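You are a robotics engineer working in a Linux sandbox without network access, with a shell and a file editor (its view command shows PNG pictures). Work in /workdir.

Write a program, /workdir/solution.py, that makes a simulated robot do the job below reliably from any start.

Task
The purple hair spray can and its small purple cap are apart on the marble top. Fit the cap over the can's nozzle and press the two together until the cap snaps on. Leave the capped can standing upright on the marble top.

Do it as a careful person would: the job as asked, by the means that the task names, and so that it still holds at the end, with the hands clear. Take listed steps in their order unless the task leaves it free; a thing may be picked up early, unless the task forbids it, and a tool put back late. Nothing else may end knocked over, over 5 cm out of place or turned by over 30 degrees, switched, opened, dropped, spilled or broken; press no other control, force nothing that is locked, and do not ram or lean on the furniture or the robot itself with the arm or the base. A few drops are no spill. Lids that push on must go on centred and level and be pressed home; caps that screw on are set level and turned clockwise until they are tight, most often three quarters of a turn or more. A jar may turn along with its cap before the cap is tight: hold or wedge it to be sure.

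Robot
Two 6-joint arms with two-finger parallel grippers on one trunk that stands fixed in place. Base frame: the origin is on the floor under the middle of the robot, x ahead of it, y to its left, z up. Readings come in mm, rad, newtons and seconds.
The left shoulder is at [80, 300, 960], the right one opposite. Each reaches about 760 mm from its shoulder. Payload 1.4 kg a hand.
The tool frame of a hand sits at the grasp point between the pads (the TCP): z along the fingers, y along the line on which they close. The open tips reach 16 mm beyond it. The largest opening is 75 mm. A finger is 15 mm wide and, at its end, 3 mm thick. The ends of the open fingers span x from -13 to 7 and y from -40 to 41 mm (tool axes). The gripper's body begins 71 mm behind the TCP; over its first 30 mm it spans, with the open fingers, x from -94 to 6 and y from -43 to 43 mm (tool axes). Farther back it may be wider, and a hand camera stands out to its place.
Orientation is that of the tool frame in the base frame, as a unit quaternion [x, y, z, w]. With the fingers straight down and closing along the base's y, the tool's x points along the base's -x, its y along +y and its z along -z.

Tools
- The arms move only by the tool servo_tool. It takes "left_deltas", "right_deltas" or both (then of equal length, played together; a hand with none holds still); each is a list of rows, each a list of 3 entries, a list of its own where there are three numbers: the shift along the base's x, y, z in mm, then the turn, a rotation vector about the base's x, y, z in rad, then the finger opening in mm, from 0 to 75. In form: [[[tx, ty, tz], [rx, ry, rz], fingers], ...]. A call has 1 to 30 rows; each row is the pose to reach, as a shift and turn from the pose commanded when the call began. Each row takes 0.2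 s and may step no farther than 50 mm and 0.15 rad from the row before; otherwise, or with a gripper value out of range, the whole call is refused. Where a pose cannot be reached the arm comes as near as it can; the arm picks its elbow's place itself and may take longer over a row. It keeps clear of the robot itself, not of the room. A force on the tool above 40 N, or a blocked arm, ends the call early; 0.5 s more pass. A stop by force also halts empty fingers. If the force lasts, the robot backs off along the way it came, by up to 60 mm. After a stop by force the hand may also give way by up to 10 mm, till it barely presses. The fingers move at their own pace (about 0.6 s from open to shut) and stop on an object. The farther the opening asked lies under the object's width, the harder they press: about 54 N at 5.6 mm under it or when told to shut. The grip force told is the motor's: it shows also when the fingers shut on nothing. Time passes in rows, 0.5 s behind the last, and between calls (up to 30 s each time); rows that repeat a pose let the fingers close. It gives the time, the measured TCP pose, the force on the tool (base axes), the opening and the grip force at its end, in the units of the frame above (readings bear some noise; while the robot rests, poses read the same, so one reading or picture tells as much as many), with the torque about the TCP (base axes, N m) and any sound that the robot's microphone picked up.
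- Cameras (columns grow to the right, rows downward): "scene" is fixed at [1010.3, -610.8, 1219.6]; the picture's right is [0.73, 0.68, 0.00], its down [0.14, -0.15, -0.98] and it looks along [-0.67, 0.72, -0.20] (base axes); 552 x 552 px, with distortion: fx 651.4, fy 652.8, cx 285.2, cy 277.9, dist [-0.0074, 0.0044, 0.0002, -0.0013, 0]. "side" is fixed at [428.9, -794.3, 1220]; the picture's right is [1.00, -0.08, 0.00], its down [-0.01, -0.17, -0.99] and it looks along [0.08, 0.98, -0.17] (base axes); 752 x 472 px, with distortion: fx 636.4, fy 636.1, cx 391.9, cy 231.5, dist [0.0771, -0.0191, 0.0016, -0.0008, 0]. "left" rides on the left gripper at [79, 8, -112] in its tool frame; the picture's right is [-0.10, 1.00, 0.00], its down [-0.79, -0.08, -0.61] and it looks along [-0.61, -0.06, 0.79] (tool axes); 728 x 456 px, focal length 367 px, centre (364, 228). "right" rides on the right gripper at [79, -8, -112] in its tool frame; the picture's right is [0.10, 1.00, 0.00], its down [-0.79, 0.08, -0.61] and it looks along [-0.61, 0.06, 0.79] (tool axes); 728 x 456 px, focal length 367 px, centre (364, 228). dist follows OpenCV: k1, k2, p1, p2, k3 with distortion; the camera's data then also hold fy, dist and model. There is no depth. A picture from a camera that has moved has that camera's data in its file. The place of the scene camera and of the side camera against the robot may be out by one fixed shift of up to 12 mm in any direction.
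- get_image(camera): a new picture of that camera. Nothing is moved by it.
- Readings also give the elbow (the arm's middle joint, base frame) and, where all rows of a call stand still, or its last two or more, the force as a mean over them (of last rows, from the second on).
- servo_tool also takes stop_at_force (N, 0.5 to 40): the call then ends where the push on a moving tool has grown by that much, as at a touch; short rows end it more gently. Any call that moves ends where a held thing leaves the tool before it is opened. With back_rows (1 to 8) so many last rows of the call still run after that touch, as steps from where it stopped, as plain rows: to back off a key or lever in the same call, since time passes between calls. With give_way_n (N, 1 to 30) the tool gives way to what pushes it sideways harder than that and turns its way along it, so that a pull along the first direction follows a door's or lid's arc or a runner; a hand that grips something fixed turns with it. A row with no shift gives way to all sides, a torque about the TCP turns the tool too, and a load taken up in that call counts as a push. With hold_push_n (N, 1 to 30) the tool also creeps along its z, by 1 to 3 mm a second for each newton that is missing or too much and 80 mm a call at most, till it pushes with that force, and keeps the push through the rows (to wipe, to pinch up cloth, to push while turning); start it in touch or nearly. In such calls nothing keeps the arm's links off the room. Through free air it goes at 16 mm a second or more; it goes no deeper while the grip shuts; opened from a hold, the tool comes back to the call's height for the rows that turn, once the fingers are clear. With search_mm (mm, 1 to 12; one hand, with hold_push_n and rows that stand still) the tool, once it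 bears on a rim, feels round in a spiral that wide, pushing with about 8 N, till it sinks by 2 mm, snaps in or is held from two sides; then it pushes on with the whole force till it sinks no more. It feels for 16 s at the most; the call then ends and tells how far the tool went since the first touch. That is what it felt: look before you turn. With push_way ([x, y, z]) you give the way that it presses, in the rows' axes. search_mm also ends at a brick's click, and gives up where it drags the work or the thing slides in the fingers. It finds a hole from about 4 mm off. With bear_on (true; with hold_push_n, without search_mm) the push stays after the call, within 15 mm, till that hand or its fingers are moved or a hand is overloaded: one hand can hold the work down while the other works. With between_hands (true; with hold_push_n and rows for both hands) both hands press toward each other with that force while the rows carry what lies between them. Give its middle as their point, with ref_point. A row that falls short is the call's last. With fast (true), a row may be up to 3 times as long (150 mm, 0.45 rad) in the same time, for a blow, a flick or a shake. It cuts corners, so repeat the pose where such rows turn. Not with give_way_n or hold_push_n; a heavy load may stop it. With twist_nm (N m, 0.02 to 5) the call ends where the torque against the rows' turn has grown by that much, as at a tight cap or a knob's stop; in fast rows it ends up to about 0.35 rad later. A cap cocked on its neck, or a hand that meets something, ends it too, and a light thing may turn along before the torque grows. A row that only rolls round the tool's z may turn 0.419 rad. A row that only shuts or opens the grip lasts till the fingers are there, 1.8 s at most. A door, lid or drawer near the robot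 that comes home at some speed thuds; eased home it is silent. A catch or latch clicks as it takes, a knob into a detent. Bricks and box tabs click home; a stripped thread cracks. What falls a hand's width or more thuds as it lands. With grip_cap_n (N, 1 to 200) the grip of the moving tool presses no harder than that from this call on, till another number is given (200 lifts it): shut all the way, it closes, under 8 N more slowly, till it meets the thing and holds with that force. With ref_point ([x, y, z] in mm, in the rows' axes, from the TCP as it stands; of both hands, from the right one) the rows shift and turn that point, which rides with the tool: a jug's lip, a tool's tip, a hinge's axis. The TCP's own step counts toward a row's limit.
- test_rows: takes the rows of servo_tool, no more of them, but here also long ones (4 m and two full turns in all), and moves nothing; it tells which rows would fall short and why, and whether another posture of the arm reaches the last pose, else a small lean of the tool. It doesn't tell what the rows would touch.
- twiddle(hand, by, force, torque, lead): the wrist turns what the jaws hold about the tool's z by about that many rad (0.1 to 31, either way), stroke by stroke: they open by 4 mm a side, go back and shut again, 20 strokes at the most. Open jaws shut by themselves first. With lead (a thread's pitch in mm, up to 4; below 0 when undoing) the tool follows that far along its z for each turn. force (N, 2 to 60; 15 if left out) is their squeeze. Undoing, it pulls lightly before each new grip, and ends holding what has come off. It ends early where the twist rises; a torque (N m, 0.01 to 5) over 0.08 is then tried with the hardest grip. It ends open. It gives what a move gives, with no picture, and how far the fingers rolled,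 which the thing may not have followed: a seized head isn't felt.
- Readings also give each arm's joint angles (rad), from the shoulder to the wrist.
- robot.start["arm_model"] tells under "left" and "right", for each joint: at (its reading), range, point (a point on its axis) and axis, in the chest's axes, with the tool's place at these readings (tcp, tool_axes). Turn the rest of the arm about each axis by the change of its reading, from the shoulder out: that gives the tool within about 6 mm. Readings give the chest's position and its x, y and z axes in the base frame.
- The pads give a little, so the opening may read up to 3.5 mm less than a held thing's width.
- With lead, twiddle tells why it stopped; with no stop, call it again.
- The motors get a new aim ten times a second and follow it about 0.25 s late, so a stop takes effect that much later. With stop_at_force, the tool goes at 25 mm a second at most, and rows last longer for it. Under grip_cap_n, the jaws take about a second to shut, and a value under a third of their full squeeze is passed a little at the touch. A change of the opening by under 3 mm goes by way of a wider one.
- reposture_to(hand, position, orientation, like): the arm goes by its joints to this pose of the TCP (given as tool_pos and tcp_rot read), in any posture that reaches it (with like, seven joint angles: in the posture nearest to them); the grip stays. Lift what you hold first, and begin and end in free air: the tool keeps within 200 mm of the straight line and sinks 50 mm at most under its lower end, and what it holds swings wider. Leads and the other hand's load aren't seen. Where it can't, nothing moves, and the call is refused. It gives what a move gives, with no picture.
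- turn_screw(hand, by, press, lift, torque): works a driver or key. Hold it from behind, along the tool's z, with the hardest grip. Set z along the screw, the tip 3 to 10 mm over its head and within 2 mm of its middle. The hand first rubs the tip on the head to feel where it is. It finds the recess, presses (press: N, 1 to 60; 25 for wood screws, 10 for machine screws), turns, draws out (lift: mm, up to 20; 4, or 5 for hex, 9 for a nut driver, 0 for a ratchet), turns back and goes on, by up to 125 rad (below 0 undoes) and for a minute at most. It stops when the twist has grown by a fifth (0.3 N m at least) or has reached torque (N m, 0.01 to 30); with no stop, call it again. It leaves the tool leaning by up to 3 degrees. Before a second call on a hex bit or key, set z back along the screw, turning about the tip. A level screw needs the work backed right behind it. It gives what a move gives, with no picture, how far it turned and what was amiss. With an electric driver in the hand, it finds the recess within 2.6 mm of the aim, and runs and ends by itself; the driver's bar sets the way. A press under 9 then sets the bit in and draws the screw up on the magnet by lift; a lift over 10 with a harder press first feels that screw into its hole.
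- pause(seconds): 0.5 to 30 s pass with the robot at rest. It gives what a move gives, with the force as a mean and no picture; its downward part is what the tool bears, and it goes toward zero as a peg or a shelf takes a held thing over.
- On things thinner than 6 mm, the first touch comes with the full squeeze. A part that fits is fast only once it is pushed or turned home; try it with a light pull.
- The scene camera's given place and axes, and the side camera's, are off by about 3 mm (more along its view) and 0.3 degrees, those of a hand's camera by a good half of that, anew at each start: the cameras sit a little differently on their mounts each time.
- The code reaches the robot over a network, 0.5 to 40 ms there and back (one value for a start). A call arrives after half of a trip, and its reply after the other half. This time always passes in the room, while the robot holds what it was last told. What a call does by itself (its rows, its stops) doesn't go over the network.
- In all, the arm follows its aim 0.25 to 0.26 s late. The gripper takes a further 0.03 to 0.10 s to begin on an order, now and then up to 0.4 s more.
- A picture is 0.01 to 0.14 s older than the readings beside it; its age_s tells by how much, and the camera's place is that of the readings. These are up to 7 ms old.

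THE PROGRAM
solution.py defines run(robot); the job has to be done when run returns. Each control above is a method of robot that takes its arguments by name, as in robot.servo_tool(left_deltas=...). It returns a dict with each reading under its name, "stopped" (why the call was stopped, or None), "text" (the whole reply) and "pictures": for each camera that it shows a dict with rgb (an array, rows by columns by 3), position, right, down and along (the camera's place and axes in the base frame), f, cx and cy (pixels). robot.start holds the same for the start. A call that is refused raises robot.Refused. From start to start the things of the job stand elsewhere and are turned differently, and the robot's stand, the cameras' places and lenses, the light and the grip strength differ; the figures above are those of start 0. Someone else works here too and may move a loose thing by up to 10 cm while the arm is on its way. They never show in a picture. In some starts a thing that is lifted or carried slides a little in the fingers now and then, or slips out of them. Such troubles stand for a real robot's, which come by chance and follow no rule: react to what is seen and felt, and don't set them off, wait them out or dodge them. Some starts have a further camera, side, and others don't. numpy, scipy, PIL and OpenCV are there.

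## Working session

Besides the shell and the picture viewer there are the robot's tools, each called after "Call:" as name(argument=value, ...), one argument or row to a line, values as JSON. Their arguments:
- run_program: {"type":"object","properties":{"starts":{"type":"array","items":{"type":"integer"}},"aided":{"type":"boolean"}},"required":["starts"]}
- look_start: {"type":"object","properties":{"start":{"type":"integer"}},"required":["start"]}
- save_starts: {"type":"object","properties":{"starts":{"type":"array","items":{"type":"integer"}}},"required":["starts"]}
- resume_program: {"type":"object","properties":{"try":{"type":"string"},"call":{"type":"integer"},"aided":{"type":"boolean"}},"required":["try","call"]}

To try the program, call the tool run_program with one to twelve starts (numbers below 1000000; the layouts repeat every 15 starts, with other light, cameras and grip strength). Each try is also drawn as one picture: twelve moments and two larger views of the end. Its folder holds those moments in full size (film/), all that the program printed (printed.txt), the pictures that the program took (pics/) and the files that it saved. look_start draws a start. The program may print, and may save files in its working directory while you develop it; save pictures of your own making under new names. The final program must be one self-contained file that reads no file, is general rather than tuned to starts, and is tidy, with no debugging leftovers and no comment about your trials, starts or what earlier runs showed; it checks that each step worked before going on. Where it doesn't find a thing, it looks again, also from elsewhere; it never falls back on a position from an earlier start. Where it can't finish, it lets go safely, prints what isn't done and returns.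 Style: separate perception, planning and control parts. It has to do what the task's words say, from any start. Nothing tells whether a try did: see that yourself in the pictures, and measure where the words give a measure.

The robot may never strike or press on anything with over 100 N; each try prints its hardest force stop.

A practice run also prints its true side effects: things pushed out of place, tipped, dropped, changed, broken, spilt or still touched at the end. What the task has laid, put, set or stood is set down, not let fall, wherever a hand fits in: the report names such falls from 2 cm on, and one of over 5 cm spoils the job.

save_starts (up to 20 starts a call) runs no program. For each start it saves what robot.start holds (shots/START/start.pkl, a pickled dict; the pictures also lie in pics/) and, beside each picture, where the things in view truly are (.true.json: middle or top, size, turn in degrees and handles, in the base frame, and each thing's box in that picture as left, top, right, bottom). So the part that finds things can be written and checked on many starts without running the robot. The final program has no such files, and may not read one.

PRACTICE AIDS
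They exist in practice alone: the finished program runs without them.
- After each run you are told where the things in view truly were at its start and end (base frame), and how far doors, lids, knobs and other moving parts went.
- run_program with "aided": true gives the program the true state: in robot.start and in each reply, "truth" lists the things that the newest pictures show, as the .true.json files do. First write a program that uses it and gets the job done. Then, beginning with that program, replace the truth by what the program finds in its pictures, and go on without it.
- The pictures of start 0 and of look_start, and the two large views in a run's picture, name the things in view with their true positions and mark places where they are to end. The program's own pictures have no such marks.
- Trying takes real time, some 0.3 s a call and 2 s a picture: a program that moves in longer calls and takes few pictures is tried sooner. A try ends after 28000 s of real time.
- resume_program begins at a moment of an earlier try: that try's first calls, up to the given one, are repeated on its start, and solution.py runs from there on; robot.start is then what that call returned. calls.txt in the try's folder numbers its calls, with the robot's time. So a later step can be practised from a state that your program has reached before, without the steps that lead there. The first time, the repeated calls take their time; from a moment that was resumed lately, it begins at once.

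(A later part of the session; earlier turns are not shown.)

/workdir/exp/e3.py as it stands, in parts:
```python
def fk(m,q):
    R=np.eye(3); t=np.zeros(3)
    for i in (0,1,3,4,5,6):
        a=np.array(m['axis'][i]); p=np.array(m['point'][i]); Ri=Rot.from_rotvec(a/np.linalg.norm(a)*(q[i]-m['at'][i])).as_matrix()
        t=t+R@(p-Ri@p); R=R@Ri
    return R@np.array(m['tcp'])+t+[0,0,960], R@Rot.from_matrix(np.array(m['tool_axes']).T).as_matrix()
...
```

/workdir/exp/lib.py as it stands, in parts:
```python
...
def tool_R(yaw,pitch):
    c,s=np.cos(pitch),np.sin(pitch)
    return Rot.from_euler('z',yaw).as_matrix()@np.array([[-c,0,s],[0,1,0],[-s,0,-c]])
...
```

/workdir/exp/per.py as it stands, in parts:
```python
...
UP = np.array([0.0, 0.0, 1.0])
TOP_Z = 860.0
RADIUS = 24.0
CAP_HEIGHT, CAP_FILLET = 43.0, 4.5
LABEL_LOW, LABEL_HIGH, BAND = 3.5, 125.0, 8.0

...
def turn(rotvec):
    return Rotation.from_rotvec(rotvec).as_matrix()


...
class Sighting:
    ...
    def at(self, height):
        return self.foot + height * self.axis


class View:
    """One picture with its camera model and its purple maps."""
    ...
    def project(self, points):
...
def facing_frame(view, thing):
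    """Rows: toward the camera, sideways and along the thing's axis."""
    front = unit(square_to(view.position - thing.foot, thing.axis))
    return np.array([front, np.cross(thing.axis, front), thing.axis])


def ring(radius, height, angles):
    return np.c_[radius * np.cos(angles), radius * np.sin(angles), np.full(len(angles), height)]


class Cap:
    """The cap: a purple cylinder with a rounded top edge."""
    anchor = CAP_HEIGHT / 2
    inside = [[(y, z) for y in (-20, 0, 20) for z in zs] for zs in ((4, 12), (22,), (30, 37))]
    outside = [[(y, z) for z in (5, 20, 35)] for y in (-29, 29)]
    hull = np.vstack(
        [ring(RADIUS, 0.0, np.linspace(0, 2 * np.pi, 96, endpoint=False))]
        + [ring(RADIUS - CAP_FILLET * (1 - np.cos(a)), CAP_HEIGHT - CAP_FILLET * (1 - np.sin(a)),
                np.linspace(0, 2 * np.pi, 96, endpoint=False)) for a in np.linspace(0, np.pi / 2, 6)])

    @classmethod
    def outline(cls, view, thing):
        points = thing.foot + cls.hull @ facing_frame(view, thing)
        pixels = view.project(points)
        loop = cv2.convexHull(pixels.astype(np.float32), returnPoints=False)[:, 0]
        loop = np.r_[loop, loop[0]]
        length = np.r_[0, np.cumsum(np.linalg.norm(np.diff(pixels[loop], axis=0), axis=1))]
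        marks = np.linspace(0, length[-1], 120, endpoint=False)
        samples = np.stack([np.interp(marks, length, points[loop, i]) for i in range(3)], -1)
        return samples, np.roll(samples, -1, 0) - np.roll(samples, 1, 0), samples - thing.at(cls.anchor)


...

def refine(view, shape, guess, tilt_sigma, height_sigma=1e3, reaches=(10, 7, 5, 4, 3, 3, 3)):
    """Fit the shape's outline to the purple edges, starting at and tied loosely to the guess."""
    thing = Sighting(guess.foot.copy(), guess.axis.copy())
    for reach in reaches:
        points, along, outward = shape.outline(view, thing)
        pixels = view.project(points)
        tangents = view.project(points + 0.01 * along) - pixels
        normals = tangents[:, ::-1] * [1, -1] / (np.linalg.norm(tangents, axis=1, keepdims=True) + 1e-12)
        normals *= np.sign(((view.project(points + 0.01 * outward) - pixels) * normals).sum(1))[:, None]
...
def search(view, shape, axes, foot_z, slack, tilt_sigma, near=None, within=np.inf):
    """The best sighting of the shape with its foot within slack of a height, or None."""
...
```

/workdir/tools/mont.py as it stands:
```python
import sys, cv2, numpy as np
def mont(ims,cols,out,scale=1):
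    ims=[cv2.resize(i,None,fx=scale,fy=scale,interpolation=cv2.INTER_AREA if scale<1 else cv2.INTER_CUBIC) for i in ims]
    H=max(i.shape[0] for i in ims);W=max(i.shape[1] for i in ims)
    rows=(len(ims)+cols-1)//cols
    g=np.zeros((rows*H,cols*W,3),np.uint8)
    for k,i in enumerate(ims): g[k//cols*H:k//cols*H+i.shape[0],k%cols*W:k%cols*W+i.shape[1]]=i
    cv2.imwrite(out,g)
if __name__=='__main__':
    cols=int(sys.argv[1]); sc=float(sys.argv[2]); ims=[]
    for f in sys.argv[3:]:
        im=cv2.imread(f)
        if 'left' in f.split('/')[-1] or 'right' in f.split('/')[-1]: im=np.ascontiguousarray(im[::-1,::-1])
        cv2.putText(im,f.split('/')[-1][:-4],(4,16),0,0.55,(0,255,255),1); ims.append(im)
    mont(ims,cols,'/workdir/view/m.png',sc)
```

View /workdir/view/m.png

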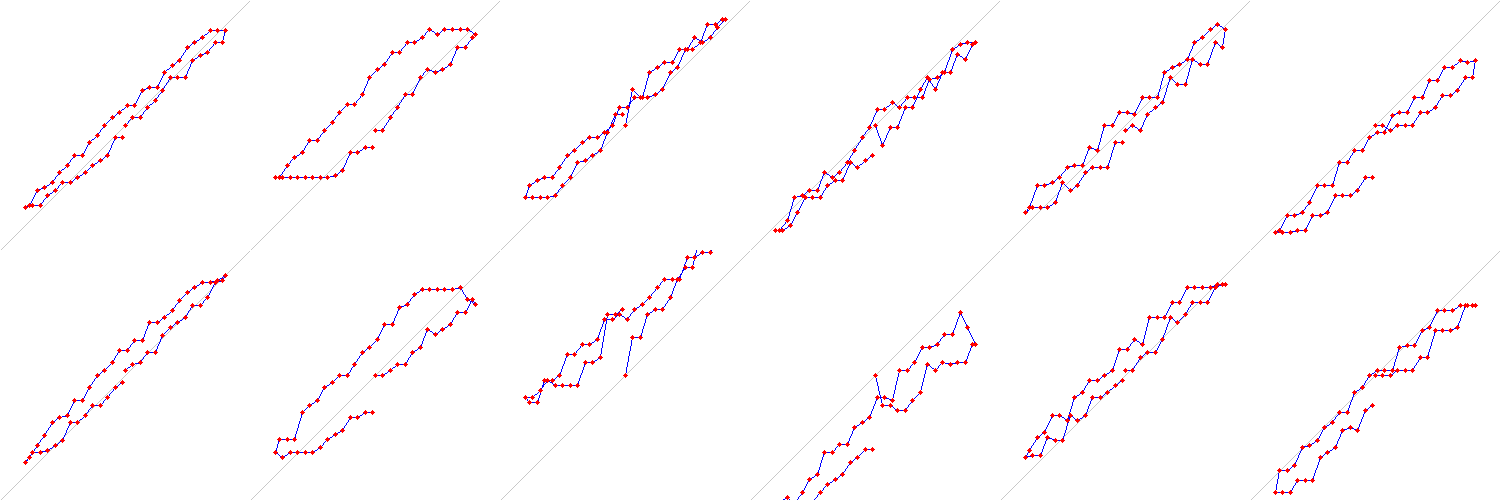

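```bash
cd /workdir && cat > tools/t8.py <<'E'
import pickle,numpy as np,sys
sys.path.insert(0,'tools'); from kin import *
np.set_printoptions(precision=2,suppress=True,linewidth=200)
idx=[0,1,3,4,5,6]
m=s['arm_model']['left']
tgt=np.array([500,80,1050.]); R=tool_R(np.arctan2(-220,440),np.radians(45))
x,_=ik(m,tgt,R); q=np.zeros(7); q[idx]=x; print(q)
def jac(q):
    p,R=fk(m,q); J=[]
    for i in idx:
        d=q.copy(); d[i]+=1e-5; p1,R1=fk(m,d)
        J.append(np.r_[(p1-p)/1e-5/1000,Rot.from_matrix(R1@R.T).as_rotvec()/1e-5])
    return np.array(J).T
J=jac(q); print(J)
for st in (2,10):
    L=pickle.load(open(f'runs/004_start{st}/log.pkl','rb'))
    tau=np.array([J.T@np.r_[l['F'],l['T']] for l in L]); e=np.array([(l['q']-l['cmd'])[idx] for l in L])
    print(st,'K',[np.polyfit(e[:,j],tau[:,j],1)[0].round(0) for j in range(6)],'corr',np.array([np.corrcoef(e[:,j],tau[:,j])[0,1] for j in range(6)]),'tau sd',tau.std(0),tau.min(0),tau.max(0))
E
python3 tools/t8.py
```

```text
[ 0.46  0.32  0.    1.32  0.71  1.57 -0.  ]
[[-0.22  0.08 -0.14 -0.18  0.07 -0.02]
 [-0.44 -0.04  0.07  0.09  0.15 -0.04]
 [ 0.   -0.47 -0.39 -0.14 -0.   -0.  ]
 [-0.    0.45  0.45  0.45  0.63 -0.63]
 [ 0.    0.89  0.89  0.89 -0.32  0.32]
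 [-1.    0.    0.    0.    0.71  0.71]]
2 K [np.float64(44.0), np.float64(33.0), np.float64(76.0), np.float64(24.0), np.float64(-10.0), np.float64(7.0)] corr [ 0.48  0.38  0.29  0.11 -0.4   0.61] tau sd [0.34 0.76 1.2  0.83 0.11 0.06] [-0.65 -1.52 -2.35 -1.94 -0.29 -0.12] [0.99 1.67 2.94 2.15 0.21 0.13]
10 K [np.float64(45.0), np.float64(37.0), np.float64(25.0), np.float64(13.0), np.float64(-9.0), np.float64(7.0)] corr [ 0.55  0.4   0.12  0.09 -0.36  0.55] tau sd [0.33 0.79 1.31 0.93 0.11 0.06] [-0.9  -1.73 -2.72 -2.08 -0.25 -0.14] [0.7  1.66 3.09 2.21 0.29 0.14]
```

```bash
cd /workdir && python3 - <<'E'
s=open('exp/per.py').read()
s=s.replace("RADIUS = 24.0\nCAP_HEIGHT, CAP_FILLET = 43.0, 4.5\nLABEL_LOW, LABEL_HIGH, BAND = 3.5, 125.0, 8.0","RADIUS = 22.5\nCAP_RIM, CAP_CROWN, CAP_HEIGHT, CAP_FILLET = 23.1, 22.6, 42.7, 4.2\nLABEL_LOW, LABEL_HIGH, BAND = 3.3, 117.2, 7.5")
s=s.replace("[ring(RADIUS, 0.0, np.lin","[ring(CAP_RIM, 0.0, np.lin").replace("[ring(RADIUS - CAP_FILLET","[ring(CAP_CROWN - CAP_FILLET")
s=s.replace("-21","-19").replace(" 21"," 19").replace("(-29,)","(-28,)").replace("(29,)","(28,)")
s=s.replace("reaches=(10, 7, 5, 4, 3, 3, 3)","reaches=(12, 10, 7, 5, 4, 3, 3, 3)")
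open('exp/per.py','w').write(s)
E
cat > tools/t9.py <<'E'
import sys,time; sys.path.insert(0,'/workdir/exp'); sys.path.insert(0,'/workdir/tools')
from per import *; import pickle,glob
from scipy.optimize import least_squares
np.set_printoptions(precision=1,suppress=True,linewidth=200)
for s in (1,2,4,8,10,12):
 for tag,shape,name in (('cap',Cap,'lid'),('can',Can,'hair spray can')):
  obs=[]
  for f in sorted(glob.glob(f'runs/003_start{s}/shot_*{tag}.pkl')):
    d=pickle.load(open(f,'rb')); v=View(d['pic']); t=search(v,shape,[UP],TOP_Z,15,0.08)
    p=np.array(d['read'][d['cam']+'_tool_pos']); R=Rotation.from_quat(d['read'][d['cam']+'_tcp_rot']).as_matrix()
    obs.append((p,R,R.T@(t.at(shape.anchor)-p),R.T@t.axis,t,facing_frame(v,t)))
  tr=np.array(d['truth'][name]['centre']); tr[2]=860+shape.anchor
  def res(x):
    C=turn(x[3:]); 
    return np.array([np.r_[fr@(p+R@C@a-x[:3]),np.degrees(fr[:2]@(R@C@u))] for p,R,a,u,t,fr in obs])
  W=np.array([[.4,1,1,.7*(o[4].cover>.7),2*(o[4].cover>.7)] for o in obs])
  r=least_squares(lambda x:(res(x)*W).ravel(),np.r_[tr,0,0,0],loss='soft_l1')
  print(s,tag,'X err',obs[0][5]@(r.x[:3]-tr),'C',np.degrees(r.x[3:]),'q',np.array([o[4].quality*10 for o in obs]),'s',np.array([o[4].score*10 for o in obs]))
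  print('      ',' '.join(str(x) for x in res(r.x)))
E
python3 tools/t9.py
```

```text
1 cap X err [-10.1  -9.7 -17.4] C [ 0.1 -6.5  0. ] q [10.  10.   9.6 10.  10. ] s [10. 10. 10. 10.  7.]
       [-3.2  0.5 -1.   6.5 -0.1] [ 0.4 -0.7  0.1  6.5 -0.1] [ 2.2 -0.2  0.6  6.5 -0. ] [ 4.6  2.6  5.   6.5 -0. ] [-4.5 -0.8 -2.8  6.5 -0.1]
1 can X err [ 3.2 -0.4 17.2] C [0.3 2.4 0.7] q [ 9.8 10.   9.9 10.   8.5  8.3] s [ 8.8  8.8  8.8 10.   7.2  6.9]
       [ 0.1  0.6  2.  -2.5  0.3] [-1.7 -3.5 -1.4 -2.5  0.3] [ 1.9 -0.6  1.2 -2.5  0.4] [ 1.1 -1.9 -0.3 -2.4  0.5] [-1.6  2.7  0.  -2.5  0.4] [-0.1  2.4 -0.6 -2.4  0.4]
2 cap X err [-10.2   9.4   9. ] C [-1.8  1.4 -1.9] q [10.  10.   7.7 10.  10. ] s [10. 10. 10. 10. 10.]
       [-4.9  1.3  0.9 -1.3 -0.1] [ 1.9  0.2  1.2 -1.3 -0.1] [ 4.8  0.  -0.3 -1.3 -0.1] [ 0.8 -0.8 -3.3 -1.4  0.6] [-6.1 -0.5 -0.2 -1.3 -0.1]
2 can X err [-5.8 -8.6 15.6] C [-0.8  1.5 -0.3] q [ 8.7  8.9  9.2 10.   6.   7.4] s [10.   8.8 10.  10.   7.5  6.9]
       [-3.   0.8  0.6 -1.5  0.4] [-0.1 -3.3 -1.8 -1.5  0.5] [ 0.9 -1.4  1.1 -1.5  0.3] [ 0.4 -1.3 -0.6 -1.5  0.3] [ 1.3  5.5  1.6 -1.5  0.4] [-0.6  3.4 -1.  -1.5  0.4]
4 cap X err [-12.8   7.1   5.9] C [ 3.2 -0.4  3.4] q [10.  10.   8.1 10.  10. ] s [10. 10. 10. 10. 10.]
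       [-5.3  0.5  0.   0.5 -0.1] [0.7 0.2 1.3 0.5 0. ] [ 3.9 -0.2  1.2  0.5  0. ] [ 2.1  0.6 -1.1  0.5 -1.2] [-6.1 -2.2 -1.8  0.5  0.1]
4 can X err [ 5.  -3.9  9.7] C [-0.6  0.7 -1.1] q [ 9.   9.9 10.  10.   8.9  8. ] s [10.  10.  10.  10.   7.4  6.5]
       [ 3.4 -0.5  3.2 -0.7 -0.3] [-1.9  1.8 -0.3 -0.8 -0.2] [-0.5  0.9 -0.4 -0.8 -0.5] [-0.   1.4 -1.4 -0.8 -0.5] [-0.3 -2.5  0.1 -0.8 -0.4] [ 0.2 -3.   0.4 -0.8 -0.4]
8 cap X err [-2.   4.   3.4] C [-0.9  0.2 -0.9] q [10.  10.   9.4  9.9 10. ] s [10. 10. 10. 10. 10.]
       [-2.7  0.1 -0.  -0.1  0. ] [ 1.2 -0.8  0.4 -0.1  0. ] [ 3.4  0.9  0.  -0.1  0. ] [ 0.8 -2.3  0.  -0.1  0.4] [-3.3  1.2 -0.5 -0.1  0. ]
8 can X err [-0.2 -3.3  8.7] C [-0.2  0.4  0.3] q [ 9.9 10.  10.  10.   8.9  8.5] s [10.  10.  10.   8.3  7.2  4.3]
       [-1.9  0.8  0.6 -0.4  0.4] [-0.7 -2.9 -0.4 -0.4  0.4] [ 0.1 -1.4 -0.3 -0.4  0.4] [-0.3 -1.4 -1.1 -0.4  0.4] [ 2.1  5.2  1.5 -0.4  0.4] [ 0.7  5.5  0.1 -0.4  0.4]
10 cap X err [ -5.4  -7.  -10.9] C [ 0.5 -3.3  0.5] q [ 9.9 10.   8.2 10.   9.8] s [10. 10. 10. 10. 10.]
       [-3.8  0.  -3.   3.3 -0. ] [ 0.1 -0.7  0.3  3.3 -0. ] [ 3.2 -0.1  1.   3.3  0. ] [ 3.4  1.8  3.   3.3 -0.2] [-2.6 -0.2 -5.6  3.3  0. ]
10 can X err [ 1.6  3.1 -0.7] C [ 1.5 -0.   1.2] q [8.6 9.  8.8 9.5 7.8 7.8] s [8.8 7.6 8.8 8.8 7.  6.5]
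       [ 3.9 -0.6  0.6  0.  -0.3] [-0.9  1.6 -0.4  0.  -0.4] [-0.9  1.4 -0.5  0.   0.1] [-0.6 -1.  -0.8  0.   0.1] [ 0.1 -1.3  0.2  0.  -0. ] [ 0.   0.3  1.   0.1 -0. ]
12 cap X err [-8.   1.4  4.9] C [-1.6  0.4 -1.8] q [10.  10.   8.8 10.  10. ] s [10. 10. 10. 10. 10.]
       [-3.1  0.5  0.5 -0.4 -0.1] [ 1.2  0.1  0.5 -0.4 -0.1] [ 4.5  0.   0.3 -0.4 -0. ] [ 0.9 -0.5 -1.4 -0.4  0.6] [-4.7 -0.1 -0.4 -0.4 -0.1]
12 can X err [-4.8 -6.3 13.4] C [-0.6  0.4 -0.5] q [10.  10.   7.2  7.1  8.5  8.3] s [10.  10.   4.5  4.5  7.2  6.9]
       [ 0.7  0.4  4.6 -0.4  0.1] [ 3.   1.9  0.7 -0.4  0.2] [-60.3  -3.3 -12.1  -0.3  -0.1] [-49.4  -5.2 -12.6  -0.3  -0.1] [ 1.4  1.5  2.5 -0.4  0. ] [ 0.1 -0.3 -0.3 -0.4  0. ]
```

```bash
cd /workdir && sed -i 's/t,facing_frame(v,t)))/t,facing_frame(v,Sighting(t.foot,UP))))/' tools/t9.py && python3 tools/t9.py
```

```text
1 cap X err [ -9.2  -9.9 -17. ] C [ 0.1 -7.1 -0.5] q [10.  10.   9.6 10.  10. ] s [10. 10. 10. 10.  7.]
       [-3.8  0.3 -0.5  1.4  0.1] [ 0.4 -0.8  0.2  1.   0.1] [ 2.4 -0.1  0.2  0.8 -0.2] [ 3.8  2.2  5.4  0.5 -0.2] [-5.3 -0.7 -2.3  1.9  0.3]
1 can X err [ 4.7 -1.3 15.1] C [-1.3  3.5  2.1] q [ 9.8 10.   9.9 10.   8.5  8.3] s [ 8.8  8.8  8.8 10.   7.2  6.9]
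       [ 0.5  0.1 -0.1  1.5 -0.1] [-2.6 -0.8 -2.3  0.6 -0. ] [1.1 0.8 0.9 1.5 0. ] [0.1 0.2 0.2 0.6 0.1] [-0.6 -0.1 -0.1 -0.9  0.5] [ 0.9 -0.2  0.4 -0.6  0.4]
2 cap X err [-8.1  9.3  6.5] C [-2.2  2.5 -0.3] q [10.  10.   7.7 10.  10. ] s [10. 10. 10. 10. 10.]
       [-3.7  0.9  0.1  0.7  0.1] [1.5 0.4 1.6 0.7 0. ] [ 4.  -0.2  1.4  0.2 -0.2] [ 0.8  0.  -2.6 -0.2 -0.2] [-4.2 -1.6 -1.4  1.2  0.1]
2 can X err [-4.8 -9.4 14.2] C [-2.7  2.3  1.6] q [ 8.7  8.9  9.2 10.   6.   7.4] s [10.   8.8 10.  10.   7.5  6.9]
       [-2.6 -0.1 -0.7  1.2 -0.1] [-0.6 -0.5 -2.4  2.1 -0. ] [ 0.6 -0.2  0.9  2.   0.1] [-0.   0.6 -0.1  1.1  0.2] [2.1 2.1 1.6 2.5 0.2] [ 0.2 -0.7  0.   0.1  0.4]
4 cap X err [-11.4   6.8   3.7] C [3.6 0.5 1.4] q [10.  10.   8.1 10.  10. ] s [10. 10. 10. 10. 10.]
       [-4.3  1.  -0.4  2.  -0.3] [0.6 0.2 1.9 1.7 0.4] [3.2 0.2 2.9 0.7 0.2] [ 2.2 -0.4 -0.6  0.8 -0.4] [-4.5 -0.8 -2.6  1.2 -0. ]
4 can X err [ 5.9 -3.8  7.1] C [ 0.6  1.9 -2.5] q [ 9.   9.9 10.  10.   8.9  8. ] s [10.  10.  10.  10.   7.4  6.5]
       [ 3.8 -0.   0.7  2.3 -0.1] [-3.  -0.1 -1.   0.4 -0.2] [-1.6  0.1 -0.4  0.6 -0. ] [-1.3  0.3 -0.5  0.4  0.2] [ 0.9 -0.1  0.1 -0.3  0.8] [ 1.7 -0.2  1.8 -0.3  0.4]
8 cap X err [-1.3  4.   2.6] C [-1.3  0.5  1.6] q [10.  10.   9.4  9.9 10. ] s [10. 10. 10. 10. 10.]
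       [-2.4 -0.  -0.3  1.2  0.2] [ 1.  -0.1  0.5  0.3 -0. ] [3.1 0.4 0.6 0.4 0.1] [ 0.8 -0.7  0.   0.4 -0. ] [-2.7  0.4 -1.   1.  -0. ]
8 can X err [ 0.1 -2.1  7.6] C [-1.7  0.9  2.7] q [ 9.9 10.  10.  10.   8.9  8.5] s [10.  10.  10.   8.3  7.2  4.3]
       [-1.7  0.2 -0.1  0.6  0. ] [-1.  -0.1 -0.7  1.1  0.1] [-0.2 -0.8 -0.2  1.5  0.3] [-0.7 -0.5 -0.6  1.1  0.3] [2.7 0.7 1.5 1.  0.6] [1.2 0.6 0.7 0.9 0.5]
10 cap X err [-6.6 -6.8 -9.2] C [ 0.7 -4.3 -0.4] q [ 9.9 10.   8.2 10.   9.8] s [10. 10. 10. 10. 10.]
       [-4.8 -0.1 -1.4  2.1 -0.4] [ 0.4 -1.1  0.7  0.6  0.1] [ 3.7 -0.1  0.2  0.8 -0. ] [3.1 1.3 3.3 0.7 0.2] [-4.1  0.1 -3.6  1.9  0.1]
10 can X err [ 1.7  3.7 -1.4] C [1.8 0.2 1. ] q [8.6 9.  8.8 9.5 7.8 7.8] s [8.8 7.6 8.8 8.8 7.  6.5]
       [ 4.  -0.4  0.1  1.6 -0. ] [-1.1  1.2 -0.4  0.2 -0.1] [-1.2  1.1 -0.4  0.7 -0.1] [-0.9 -1.5 -0.5  0.9 -0.1] [ 0.4 -1.   0.3 -1.   0.2] [ 0.3  0.4  1.4 -0.8  0.6]
12 cap X err [-6.5  1.5  2.7] C [-1.8  1.3 -1.1] q [10.  10.   8.8 10.  10. ] s [10. 10. 10. 10. 10.]
       [-2.3  0.5 -0.1  0.9  0.1] [ 0.8  0.2  1.   0.9 -0.1] [ 3.7 -0.1  1.8  0.3 -0.2] [ 0.9 -0.1 -0.9  0.4  0.1] [-3.4 -0.4 -1.2  1.2  0.1]
12 can X err [-4.  -7.7 13. ] C [-1.5  0.9  0.2] q [10.  10.   7.2  7.1  8.5  8.3] s [10.  10.   4.5  4.5  7.2  6.9]
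       [1.1 0.9 3.6 2.6 2. ] [ 2.7  4.2 -0.   2.8  2.2] [-60.5  -2.4 -13.4  -1.2  -3.1] [-49.4  -3.6 -13.6  -1.3  -3.5] [2.  1.1 2.4 1.7 2.2] [ 0.6 -0.6  0.2  1.2  2.3]
```

```bash
cd /workdir && cat > tools/t10.py <<'E'
import sys,time,json; sys.path.insert(0,'/workdir/exp'); sys.path.insert(0,'/workdir/tools')
import per; from per import *; import pickle,glob
from scipy.optimize import minimize
from mont import mont
np.set_printoptions(precision=2,suppress=True,linewidth=200)
A=np.linspace(0,2*np.pi,96,endpoint=False)
def sethull(R,Rt,H,F):
    Cap.hull=np.vstack([ring(R,0.,A)]+[ring(Rt-F*(1-np.cos(a)),H-F*(1-np.sin(a)),A) for a in np.linspace(0,np.pi/2,6)])
caps=[]
for f in sorted(glob.glob('runs/003_start*/shot_00[12]*.pkl'))+glob.glob('runs/002_start0/shot_00[12]*'):
    d=pickle.load(open(f,'rb')); v=View(d['pic']); caps.append((v,search(v,Cap,[UP],TOP_Z,15,0.08)))
def cost(x):
    sethull(22.6,*x)
    r=[refine(v,Cap,t,0.08,reaches=(5,4,3,3)) for v,t in caps]
    return np.mean([np.mean(np.minimum(t.res[t.found]**2,1)) for t in r])
r=minimize(cost,[22.1,41.8,4.2],method='Nelder-Mead',options=dict(maxfev=60,initial_simplex=np.array([[22.1,41.8,4.2],[21.7,41.8,4.2],[22.1,42.5,4.2],[22.1,41.8,5]])))
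print(r.x,r.fun); cost(r.x)
ims=[]
for v,t in caps[1::2][:6]:
    t=refine(v,Cap,t,0.08,reaches=(5,4,3,3)); c=v.project(t.at(21)); x0,y0=int(c[0]-65),int(c[1]-65)
    im=cv2.resize(v.rgb[y0:y0+130,x0:x0+130,::-1].astype(np.uint8),None,fx=3,fy=3,interpolation=cv2.INTER_CUBIC)
    for p,g,f in zip(t.px,t.good,t.found):
        q=(p-[x0,y0]+.5)*3; cv2.circle(im,(int(q[0]),int(q[1])),1,(0,255,0) if g else (0,0,255) if f else (255,0,0),-1)
    ims.append(im); print(t.quality,end=' ')
mont(ims[:4],4,'view/m.png')
E
python3 tools/t10.py
```

```text
[22.2  42.06  5.18] 0.03285281900413125
0.9666666666666667 0.8416666666666667 0.875 0.7666666666666667 0.8166666666666667 0.925 
```

View /workdir/view/m.png

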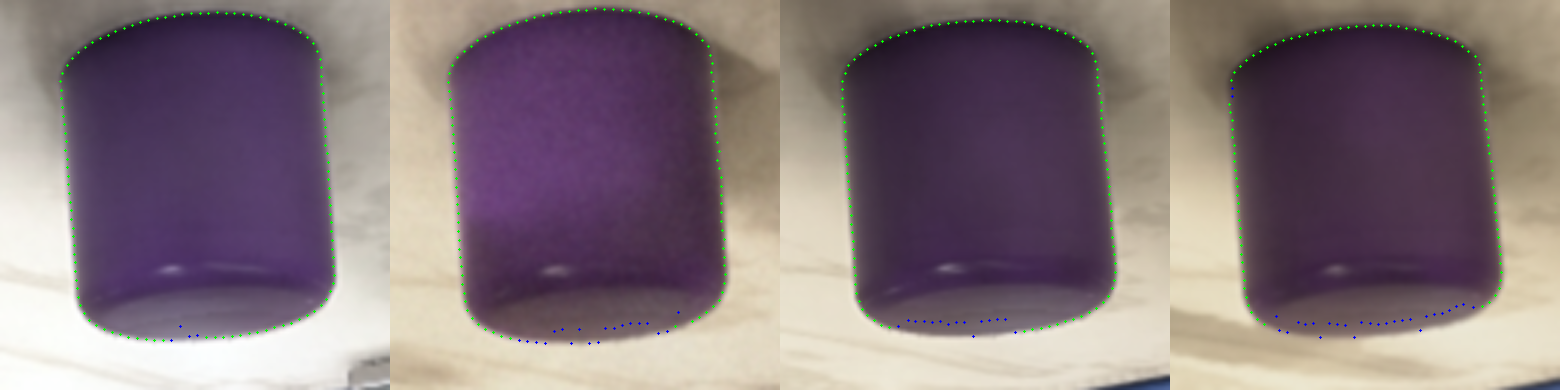

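```bash
cd /workdir && mkdir -p src && cat > src/a_head.py <<'E'
"""Put the purple cap on the hair spray can, press it home and leave the can standing.

The arms' readings are degrees off and their joints stick, so every approach is steered by the
hand's own camera: outlines of the cap and of the can's label are fitted to the purple edges, and
the same fits show how the hand truly leans. Lengths are in mm, angles in rad.
"""
from dataclasses import dataclass

import cv2
import numpy as np
from scipy.ndimage import map_coordinates
from scipy.optimize import least_squares
from scipy.spatial.transform import Rotation

UP = np.array([0.0, 0.0, 1.0])
TOP_Z = 860.0

CAN_RADIUS, CAN_HEIGHT = 22.5, 154.0
LABEL_LOW, LABEL_HIGH, BAND = 3.3, 117.2, 7.5
CAP_RIM, CAP_CROWN, CAP_HEIGHT, CAP_FILLET = 22.7, 22.3, 42.2, 5.0

OPEN, SHUT = 75.0, 0.0


class Setback(Exception):
    """A step did not work out; the scene has to be looked at anew."""


def unit(v):
    return v / np.linalg.norm(v, axis=-1, keepdims=True)


def square_to(v, axis):
    """The part of v that is square to the unit vector axis."""
    return v - (v @ axis)[..., None] * axis


def turn(rotvec):
    return Rotation.from_rotvec(rotvec).as_matrix()


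def turn_between(axes, goal):
    return Rotation.from_matrix(goal @ axes.T).as_rotvec()


def angle_between(a, b):
    return np.arccos(np.clip(a @ b, -1, 1))


def level_distance(a, b):
    return np.linalg.norm(a[..., :2] - b[..., :2], axis=-1)


E
cat > src/b_perception.py <<'E'
# ---------------------------------------------------------------------------------------------
# Perception
# ---------------------------------------------------------------------------------------------

@dataclass
class Sighting:
    """The pose of the cap or the can: the middle of its foot and its axis."""
    foot: np.ndarray
    axis: np.ndarray
    quality: float = 0.0  # share of the outline in the picture that lies on an edge
    cover: float = 0.0  # the same, of the whole outline

    def at(self, height):
        return self.foot + height * self.axis


class View:
    """One picture with its camera and its maps of purple."""

    def __init__(self, picture):
        self.position = np.array(picture["position"], float)
        self.axes = np.array([picture["right"], picture["down"], picture["along"]], float)
        self.focal = np.array([picture["f"], picture.get("fy", picture["f"])], float)
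        self.centre = np.array([picture["cx"], picture["cy"]], float)
        self.dist = np.array(picture.get("dist", np.zeros(5)), float)
        rgb = cv2.GaussianBlur(np.asarray(picture["rgb"], np.float32), (0, 0), 0.7)
        self.size = np.array(rgb.shape[1::-1])
        peak = rgb.max(-1)
        pale = rgb[(peak >= np.percentile(peak[peak < 250], 60)) & (peak < 250)]
        white = np.median(pale / pale.mean(-1, keepdims=True), axis=0)
        self.rgb = rgb / white ** 0.7
        red, green, blue = np.moveaxis(self.rgb, -1, 0)
        self.tint = (red + blue) / 2 - green
        self.purple = (np.minimum(red, blue) - green > 2.5 + 0.05 * peak) & (blue > 0.9 * red)

    def swing(self, rotation, pivot):
        """Correct the camera's pose by a rotation about a point."""
        self.position = pivot + rotation @ (self.position - pivot)
        self.axes = self.axes @ rotation.T

    def project(self, points):
        local = (points - self.position) @ self.axes.T
        depth = np.maximum(local[..., 2], 1.0)
        x, y = local[..., 0] / depth, local[..., 1] / depth
        k1, k2, p1, p2, k3 = self.dist
        r2 = np.minimum(x * x + y * y, 2.0)
        gain = 1 + r2 * (k1 + r2 * (k2 + r2 * k3))
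        u = x * gain + 2 * p1 * x * y + p2 * (r2 + 2 * x * x)
        v = y * gain + p1 * (r2 + 2 * y * y) + 2 * p2 * x * y
        return np.stack([u, v], -1) * self.focal + self.centre

    def rays(self, pixels):
        flat = ((pixels - self.centre) / self.focal).reshape(-1, 1, 2)
        flat = cv2.undistortPoints(flat, np.eye(3), self.dist).reshape(-1, 2)
        return unit(np.c_[flat, np.ones(len(flat))] @ self.axes)

    def shows(self, pixels, margin=0):
        return np.all((pixels >= margin) & (pixels <= self.size - 1 - margin), axis=-1)

    def sample(self, image, pixels):
        index = np.clip(np.rint(pixels), 0, self.size - 1).astype(int)
        return image[index[..., 1], index[..., 0]]

    def facing(self, foot, axis):
        """Rows: from a thing toward the camera, sideways, and along the thing's axis."""
        front = unit(square_to(self.position - foot, axis))
        return np.stack([front, np.cross(axis, front), np.broadcast_to(axis, front.shape)], -2)


def ring(radius, height, angles):
    return np.c_[radius * np.cos(angles), radius * np.sin(angles), np.full(len(angles), height)]


def probe(sideways, heights, purple, depth=None):
    """Points on a thing's near wall (or at a depth) that should, or should not, show purple."""
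    return np.array([(np.sqrt(max(CAN_RADIUS ** 2 - y * y, 0)) if depth is None else depth, y, z)
                     for y in sideways for z in heights]), purple


ROUND = np.linspace(0, 2 * np.pi, 96, endpoint=False)
ACROSS = (-18, -9, 0, 9, 18)


class Cap:
    """The cap: all purple, a cylinder whose closed end has a rounded edge."""
    name = "cap"
    anchor = CAP_HEIGHT / 2
    probes = [probe(ACROSS, (4, 12), True), probe(ACROSS, (20, 28), True), probe(ACROSS, (35,), True),
              probe((-19, 19), (6, 15, 24, 33), True),
              probe((-27,), (5, 15, 25, 35), False), probe((27,), (5, 15, 25, 35), False),
              probe(ACROSS, (-5,), False), probe((-12, 0, 12), (48,), False, depth=-16)]
    hull = np.vstack([ring(CAP_RIM, 0.0, ROUND)] + [
        ring(CAP_CROWN - CAP_FILLET * (1 - np.cos(a)), CAP_HEIGHT - CAP_FILLET * (1 - np.sin(a)), ROUND)
        for a in np.linspace(0, np.pi / 2, 6)])

    @classmethod
    def outline(cls, view, thing):
        """Points of the silhouette, each with a direction along it and one out of it."""
        points = thing.foot + cls.hull @ view.facing(thing.foot, thing.axis)
        pixels = view.project(points)
        loop = cv2.convexHull(pixels.astype(np.float32), returnPoints=False)[:, 0]
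        loop = np.r_[loop, loop[0]]
        length = np.r_[0, np.cumsum(np.linalg.norm(np.diff(pixels[loop], axis=0), axis=1))]
        marks = np.linspace(0, length[-1], 120, endpoint=False)
        points = np.stack([np.interp(marks, length, points[loop, i]) for i in range(3)], -1)
        return points, np.roll(points, -1, 0) - np.roll(points, 1, 0), points - thing.at(cls.anchor)


class Can:
    """The can, known by the two purple bands that run all round the ends of its label."""
    name = "can"
    anchor = LABEL_HIGH - BAND / 2
    probes = [probe(ACROSS, (anchor,), True), probe((-19, 19), (anchor,), True),
              probe((-17, -13, 13, 17), (LABEL_LOW + 4,), True),
              probe(ACROSS, (LABEL_HIGH + 4, LABEL_HIGH + 12), False), probe(ACROSS, (-3, -10), False),
              probe((-27,), (8, 40, 70, 100, anchor), False), probe((27,), (8, 40, 70, 100, anchor), False)]

    @staticmethod
    def outline(view, thing):
        """Points on the bands' outer edges, each with a direction along and one out of them."""
        frame = view.facing(thing.foot, thing.axis)
        limb = np.arccos(min(CAN_RADIUS / ((view.position - thing.foot) @ frame[0]), 0.9))
        arc = np.arcsin(np.linspace(-0.94, 0.94, 30) * np.sin(limb))
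        sides = np.array([-limb, limb])
        points, along, outward = [], [], []
        for height, sign in ((LABEL_LOW, -1), (LABEL_HIGH, 1)):
            points.append(ring(CAN_RADIUS, height, arc))
            along.append(ring(1.0, 0.0, arc + np.pi / 2))
            outward.append(np.tile(sign * UP, (len(arc), 1)))
            for depth in np.linspace(1.5, BAND - 1, 8):
                points.append(ring(CAN_RADIUS, height - sign * depth, sides))
                along.append(np.tile(UP, (2, 1)))
                outward.append(ring(1.0, 0.0, sides))
        return thing.foot + np.vstack(points) @ frame, np.vstack(along) @ frame, np.vstack(outward) @ frame


def find_edges(view, pixels, normals, reach):
    """How far along each normal the purple ends, and whether it does so within reach."""
    steps = np.arange(-reach - 3, reach + 3.01, 0.5)
    lines = pixels[:, None] + steps[:, None] * normals[:, None]
    tint = map_coordinates(view.tint, [lines[..., 1], lines[..., 0]], order=1, mode="nearest")
    purple = view.sample(view.purple, lines)
    fall, ends = np.zeros_like(tint), np.zeros_like(purple)
    fall[:, 2:-2] = tint[:, :-4] - tint[:, 4:]
    ends[:, 6:-6] = (purple[:, :-12] | purple[:, 3:-9]) & ~purple[:, 12:]
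    score = np.where(ends, fall, 0) * (1 - 0.4 * (steps / reach) ** 2).clip(0)
    rows, best = np.arange(len(pixels))[:, None], score.argmax(1)[:, None]
    window = (best + np.arange(-4, 5)).clip(0, len(steps) - 1)
    weights = (fall[rows, window] - 0.5 * fall[rows, best]).clip(0)
    offsets = (weights * steps[window]).sum(1) / (weights.sum(1) + 1e-9)
    return offsets, (score.max(1) > 3) & view.shows(pixels + offsets[:, None] * normals, 3)


def refine(view, shape, guess, tilt_doubt, reaches=(12, 10, 7, 5, 4, 3, 3)):
    """Fit a shape's outline to the purple edges near a guess."""
    thing = guess
    prior = np.array([1 / 60, 1 / 60, 1 / 60, 1 / tilt_doubt, 1 / tilt_doubt]) ** 2
    for reach in reaches:
        points, along, outward = shape.outline(view, thing)
        pixels = view.project(points)
        tangents = view.project(points + 0.01 * along) - pixels
        normals = unit(tangents[:, ::-1] * [1, -1] + 1e-12)

        def outward_pace(motion):
            return ((view.project(points + 1e-3 * motion) - pixels) * normals).sum(1) / 1e-3

        normals *= np.sign(outward_pace(outward))[:, None]
        offsets, found = find_edges(view, pixels, normals, reach)
        if found.sum() < 10:
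            return Sighting(thing.foot, thing.axis)
        pivot, hinges = thing.at(shape.anchor), view.facing(thing.foot, thing.axis)[:2]
        motions = list(np.eye(3)) + [np.cross(hinge, points - pivot) for hinge in hinges]
        jacobian = np.stack([outward_pace(motion) for motion in motions], 1)
        pull = np.r_[guess.at(shape.anchor) - pivot, hinges @ np.cross(thing.axis, guess.axis)]
        step = np.zeros(5)
        for _ in range(5):
            weights = found / ((reach / 4) ** 2 + (offsets - jacobian @ step) ** 2)
            step = np.linalg.solve(jacobian.T @ (weights[:, None] * jacobian) + np.diag(prior),
                                   jacobian.T @ (weights * offsets) + prior * pull)
        axis = turn(step[3:] @ hinges) @ thing.axis
        thing = Sighting(pivot + step[:3] - shape.anchor * axis, axis)
    good = found & (np.abs(offsets - jacobian @ step) < 1.2)
    thing.quality, thing.cover = good.sum() / max(view.shows(pixels, 3).sum(), good.sum(), 1), good.mean()
    return thing


def likeness(view, shape, feet, axis):
    """How well the purple in the picture matches the shape standing at each of the feet."""
    frames, score = view.facing(feet, axis), np.ones(len(feet))
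    for points, purple in shape.probes:
        pixels = view.project(feet[:, None] + points @ frames)
        hits = np.where(view.shows(pixels), view.sample(view.purple, pixels) == purple, 0.85)
        score *= 0.15 + 0.85 * hits.mean(1)
    return score


def search(view, shape, allowed, tilt_doubt, axis=UP):
    """The best sighting of a shape among the places of its foot that are allowed, or None."""
    pixels = np.argwhere(view.purple)[:, ::-1].astype(float)
    if len(pixels) < 12:
        return None
    rays = view.rays(np.random.default_rng(0).permutation(pixels)[:2500])
    behind = CAN_RADIUS * unit(square_to(rays, axis)) - shape.anchor * axis
    feet = (view.position + np.geomspace(70, 3200, 130)[:, None, None] * rays + behind).reshape(-1, 3)
    feet = feet[allowed(feet)]
    scores = likeness(view, shape, feet, axis)
    best, best_merit = None, 0.3
    for _ in range(8):
        if not len(feet) or scores.max() < 0.25:
            break
        foot = feet[scores.argmax()]
        others = np.linalg.norm(feet - foot, axis=1) > 0.05 * np.linalg.norm(foot - view.position)
        feet, scores = feet[others], scores[others]
        thing = refine(view, shape, Sighting(foot, axis), tilt_doubt)
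        merit = thing.quality * likeness(view, shape, thing.foot[None], thing.axis)[0] ** 0.5
        if (merit > best_merit and thing.quality > 0.55 and thing.cover > 0.25 and allowed(thing.foot)
                and angle_between(thing.axis, axis) < 0.08 + 2 * tilt_doubt):
            best, best_merit = thing, merit
    return best


def on_top(view, tilt_doubt, near=None, within=np.inf, avoid=None):
    """A test for feet that may stand on the marble top, as far as this view can tell."""
    def allowed(feet):
        slack = 30 + 1.7 * tilt_doubt * np.linalg.norm(feet - view.position, axis=-1)
        fits = (np.abs(feet[..., 2] - TOP_Z) < slack) & (feet[..., 0] > 250) & (feet[..., 0] < 1000)
        if near is not None:
            fits &= level_distance(feet, near) < within
        if avoid is not None:
            fits &= level_distance(feet, avoid) > 35
        return fits
    return allowed


def fit_skew(glimpses, skew, doubt):
    """The turn from a hand's read axes to its true ones, from glimpses of one upright thing.

    A glimpse holds the read position and axes of the tool, the thing's anchor and axis in the tool's
    frame and the doubt of that axis. The true turn makes the thing plumb and puts it in one place.
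    """
    newest = glimpses[-1]

    def misfit(x):
        rotation, terms = skew @ turn(x[:3]), [x[:3] / doubt]
        for position, axes, anchor, axis, axis_doubt in glimpses:
            drift = np.linalg.norm(position - newest[0])
            sight = axes @ rotation @ anchor
            error = position + sight - x[3:]
            ahead = unit(square_to(axes[:, 2], UP))
            frame = np.array([ahead, np.cross(UP, ahead), UP])
            spread = np.array([2.5, 1.0, 2.0]) * (0.5 + 0.004 * np.linalg.norm(sight) + 0.006 * drift)
            terms += [frame @ error / spread,
                      frame[:2] @ axes @ rotation @ axis / (np.array([2.5, 1.0]) * axis_doubt + 4e-5 * drift)]
        return np.concatenate(terms)

    start = np.r_[np.zeros(3), newest[0] + newest[1] @ skew @ newest[2]]
    return skew @ turn(least_squares(misfit, start, loss="soft_l1", x_scale=[0.01] * 3 + [1] * 3).x[:3])


E
cat > src/d_control.py <<'E'
# ---------------------------------------------------------------------------------------------
# Control
# ---------------------------------------------------------------------------------------------

class Rig:
    """The robot and its latest readings."""

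    def __init__(self, robot):
        self.robot, self.readings = robot, robot.start
        self.fixed_cameras = [name for name in ("scene", "side") if name in robot.start["pictures"]]

    def servo(self, **arguments):
        self.readings = self.robot.servo_tool(**arguments)
        return self.readings

    def view(self, camera):
        return View(self.robot.get_image(camera=camera)["pictures"][camera])


class Hand:
    """One arm, with what its camera has shown of the error in its read orientation."""

    def __init__(self, rig, side):
        self.rig, self.side, self.grip = rig, side, OPEN
        self.arm = Arm(rig.readings["arm_model"][side], np.array(rig.readings["chest position"]))
        self.skew, self.doubt = np.eye(3), 0.08
        self.track, self.track_skew = [], self.skew

    @property
    def position(self):
        return np.array(self.rig.readings[self.side + "_tool_pos"], float)

    @property
    def read_axes(self):
        return Rotation.from_quat(self.rig.readings[self.side + "_tcp_rot"]).as_matrix()

    @property
    def axes(self):
        return self.read_axes @ self.skew

    @property
    def opening(self):
        return self.rig.readings[self.side + "_opening"]

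    def to_tool(self, thing):
        return Sighting(self.axes.T @ (thing.foot - self.position), self.axes.T @ thing.axis, thing.quality, thing.cover)

    def to_base(self, thing):
        return Sighting(self.position + self.axes @ thing.foot, self.axes @ thing.axis, thing.quality, thing.cover)

    def look(self):
        view = self.rig.view(self.side)
        view.swing(self.axes @ self.read_axes.T, self.position)
        return view

    def start_track(self):
        self.track, self.track_skew, self.track_doubt = [], self.skew, self.doubt

    def learn(self, view, shape, thing):
        """Take in a sighting of an upright thing; the view and the sighting come out corrected."""
        local, before = self.to_tool(thing), self.axes
        axis_doubt = (0.005 if shape is Can else 0.008) if thing.cover > 0.65 else 0.2
        self.track.append((self.position, self.read_axes, local.at(shape.anchor), local.axis, axis_doubt))
        self.skew = fit_skew(self.track, self.track_skew, self.track_doubt)
        if thing.cover > 0.65:
            self.doubt = 0.03
        view.swing(self.axes @ before.T, self.position)
        return self.to_base(local)

    def rows(self, shift, spin, pace):
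        count = int(np.ceil(max(1, np.linalg.norm(shift) / pace, np.linalg.norm(spin) / 0.09)))
        share = np.arange(1, count + 1) / count
        share = (share + (1 - np.cos(np.pi * share)) / 2) / 2
        return [[(s * shift).tolist(), (s * spin).tolist(), self.grip] for s in share]

    def play(self, rows, **options):
        return self.rig.servo(**{self.side + "_deltas": rows}, **options)

    def shift(self, shift, spin=np.zeros(3), pace=30.0):
        pace = max(pace, np.linalg.norm(shift) / 29)
        stopped = self.play(self.rows(shift, spin, pace))["stopped"]
        if stopped:
            raise Setback(f"the {self.side} arm was stopped: {stopped}")

    def move_to(self, position, axes, tolerance=15.0, pace=30.0, tries=5):
        """Move, then correct by the readings until the sticky joints are near enough."""
        gain = 1.0
        for _ in range(tries):
            shift, spin = position - self.position, turn_between(self.axes, axes)
            if np.linalg.norm(shift * [1, 1, 0.5]) < tolerance and np.linalg.norm(spin) < 0.012 * tolerance and gain < 1:
                return
            self.shift(gain * shift, gain * spin, pace)
            gain = 0.75

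    def set_grip(self, opening):
        self.grip = opening
        self.play([[[0, 0, 0], [0, 0, 0], opening]] * 3)


E
cat > src/c_planning.py <<'E'
# ---------------------------------------------------------------------------------------------
# Planning
# ---------------------------------------------------------------------------------------------

PITCH = np.radians(48)  # of the fingers from straight down; any more and the camera nears the top
GRIP_HEIGHT = {Cap: 26.0, Can: 85.0}
HOVER = CAN_HEIGHT + 9


def tool_axes(ahead, pitch):
    """The tool's axes with the fingers closing level and leaning from straight down toward ahead."""
    along = np.sin(pitch) * ahead - np.cos(pitch) * UP
    closing = np.cross(UP, ahead)
    return np.c_[np.cross(closing, along), closing, along]


class Arm:
    """Where an arm gets to when it reaches straight out from its base."""

    def __init__(self, model, chest):
        points = np.array(model["point"]) + chest
        base, shoulder, elbow, wrist = points[[0, 1, 3, 4]]
        self.base = base * [1, 1, 0]
        self.shoulder = np.array([level_distance(shoulder, base), shoulder[2]])
        self.span = np.linalg.norm(elbow - shoulder) + np.linalg.norm(wrist - elbow)
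        self.wrist = np.array(model["tool_axes"]) @ (wrist - chest - model["tcp"])

    def ahead(self, place):
        return unit(square_to(place - self.base, UP))

    def reach(self, height, axes):
        """The farthest the tool gets from the base, with these axes for a reach along x."""
        wrist = axes @ self.wrist
        rise = height + wrist[2] - self.shoulder[1]
        return self.shoulder[0] + np.sqrt(max((self.span - 8) ** 2 - rise ** 2, 0)) - wrist[0]


E
cat > src/e_test.py <<'E'
def sight(hand, shape, expected, within=130, avoid=None):
    view = hand.look()
    thing = search(view, shape, on_top(view, hand.doubt, expected, within, avoid), hand.doubt)
    if thing is None:
        raise Setback("lost " + shape.name)
    thing = hand.learn(view, shape, thing)
    note(hand.side, shape.name, thing, 'skew', np.degrees(Rotation.from_matrix(hand.skew).as_rotvec()), 'tcp', hand.position)
    return thing


def run(robot):
    rig = Rig(robot)
    truth = {t['name']: np.array(t['centre']) for t in robot.start['truth']}
    cap, can = truth['lid'], truth['hair spray can']
    cap[2] = can[2] = TOP_Z
    left, hand = Hand(rig, 'left'), Hand(rig, 'right')
    for h in (left, hand):
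        h.shift(np.array([-90., 0, 170]))
    ahead = hand.arm.ahead(cap)
    hand.move_to(hand.arm.base + 260 * ahead + 1060 * UP, tool_axes(ahead, PITCH))
    hand.start_track()
    for back, lift, tol in ((170, 90, 15), (100, 50, 15), (45, 22, 4), (0, 0, 1.5)):
        ahead = hand.arm.ahead(cap)
        hand.move_to(cap + (GRIP_HEIGHT[Cap] + lift) * UP - (back - 2) * ahead, tool_axes(ahead, PITCH), tol)
        thing = sight(hand, Cap, cap)
        cap = thing.at(Cap.anchor) - Cap.anchor * UP
    hand.move_to(cap + GRIP_HEIGHT[Cap] * UP + 2 * ahead, tool_axes(ahead, PITCH), 1.5)
    guess = hand.to_tool(Sighting(cap, UP))
    hand.set_grip(SHUT)
    note('opening', hand.opening, rig.readings['right_grasp_force'])
    hand.shift(30 * UP, pace=15)
    held = hand.to_tool(refine(hand.look(), Cap, hand.to_base(guess), 0.1))
    note('held', guess, held)
    hand.move_to(hand.position * [1, 1, 0] - 100 * ahead + (cap[2] + 215) * UP, hand.axes)
    can[2] = cap[2]

    def pose(back, height):
        ahead = hand.arm.ahead(can)
        axes = tool_axes(ahead, PITCH)
        axes = turn(np.cross(axes @ held.axis, UP)) @ axes
        return can + height * UP - back * ahead - axes @ held.foot, axes

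    hand.move_to(*pose(190, 185))
    hand.start_track()
    for back, height, tol in ((190, 110, 15), (120, 140, 15), (70, 165, 4), (35, HOVER, 2)):
        hand.move_to(*pose(back, height), tol)
        thing = sight(hand, Can, can)
        can = thing.at(Can.anchor) - Can.anchor * UP
    for height in (HOVER, 148, 138, 130):
        hand.move_to(*pose(0, height), 1.0, pace=8)
        view = hand.look()
        seen = refine(view, Cap, hand.to_base(held), 0.1)
        held = hand.to_tool(seen)
        thing = refine(view, Can, Sighting(can, UP), 0.01)
        note(height, 'held', held, 'can', thing, 'rel', view.facing(can, UP) @ (seen.foot - thing.foot), 'dead', view.facing(can, UP) @ (seen.foot - can), 'F', rig.readings['right_force'])
        if thing.cover > 0.35:
            can = thing.at(Can.anchor) - Can.anchor * UP
    for k in range(16):
        r = hand.play(hand.rows(-3 * UP, np.zeros(3), 3))
        view = hand.look()
        seen = refine(view, Cap, hand.to_base(held), 0.1)
        held = hand.to_tool(seen)
        note(k, 'foot', view.facing(can, UP) @ (seen.foot - can), 'held', held, 'F', r['right_force'], 'rot', np.degrees(turn_between(pose(0, 0)[1], hand.axes)), r['stopped'], r.get('sound'), [k for k in r if k not in robot.start])
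        if r['stopped']:
            break
    rig.view('scene')
    hand.shift(25 * UP, pace=5)
    hand.set_grip(OPEN)
    hand.shift(-100 * hand.arm.ahead(can) + 20 * UP, pace=15)
    hand.look()
    hand.shift(-100 * UP, pace=15)
    hand.look()
E
cat > src/z_debug.py <<'E'


# ---- practice only ----
import pickle as _pickle, traceback as _tb
np.set_printoptions(precision=1, suppress=True, linewidth=250)
_log, _calls = [], []
def _fmt(a):
    if isinstance(a, Sighting): return '<%s %s q%.2f c%.2f>' % (a.foot, np.degrees(a.axis[:2]) if abs(a.axis[2]) > .9 else np.degrees(a.axis), a.quality, a.cover)
    if isinstance(a, float): return '%.2f' % a
    return str(a)
def note(*a): _log.append('[%d] ' % len(_calls) + ' '.join(_fmt(x) for x in a))
class _Spy:
    def __init__(s, r): s._r = r; s.start = r.start; s.Refused = r.Refused
    def __getattr__(s, n):
        f = getattr(s._r, n)
        def call(**k):
            rep = f(**k)
            _calls.append((n, k, {a: b for a, b in rep.items() if a != 'pictures'}))
            extra = [l for l in rep.get('text', '').split('\n') if l and not l.startswith(('time', 'left_', 'right_', 'chest', 'taken', 'right joints', 'left joints'))]
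            if rep.get('stopped') or extra: note('  !', n, rep.get('stopped'), extra)
            return rep
        return call
_run = run
def run(robot):
    try: _run(_Spy(robot))
    except Exception: note(_tb.format_exc()); print(_tb.format_exc()[-600:])
    finally:
        open('log.txt', 'w').write('\n'.join(_log) + '\n'); _pickle.dump(_calls, open('calls.pkl', 'wb'))
E
cat src/a_head.py src/b_perception.py src/c_planning.py src/d_control.py src/e_test.py src/z_debug.py > solution.py && python3 -c "import solution"
```

```text
(no output)
```

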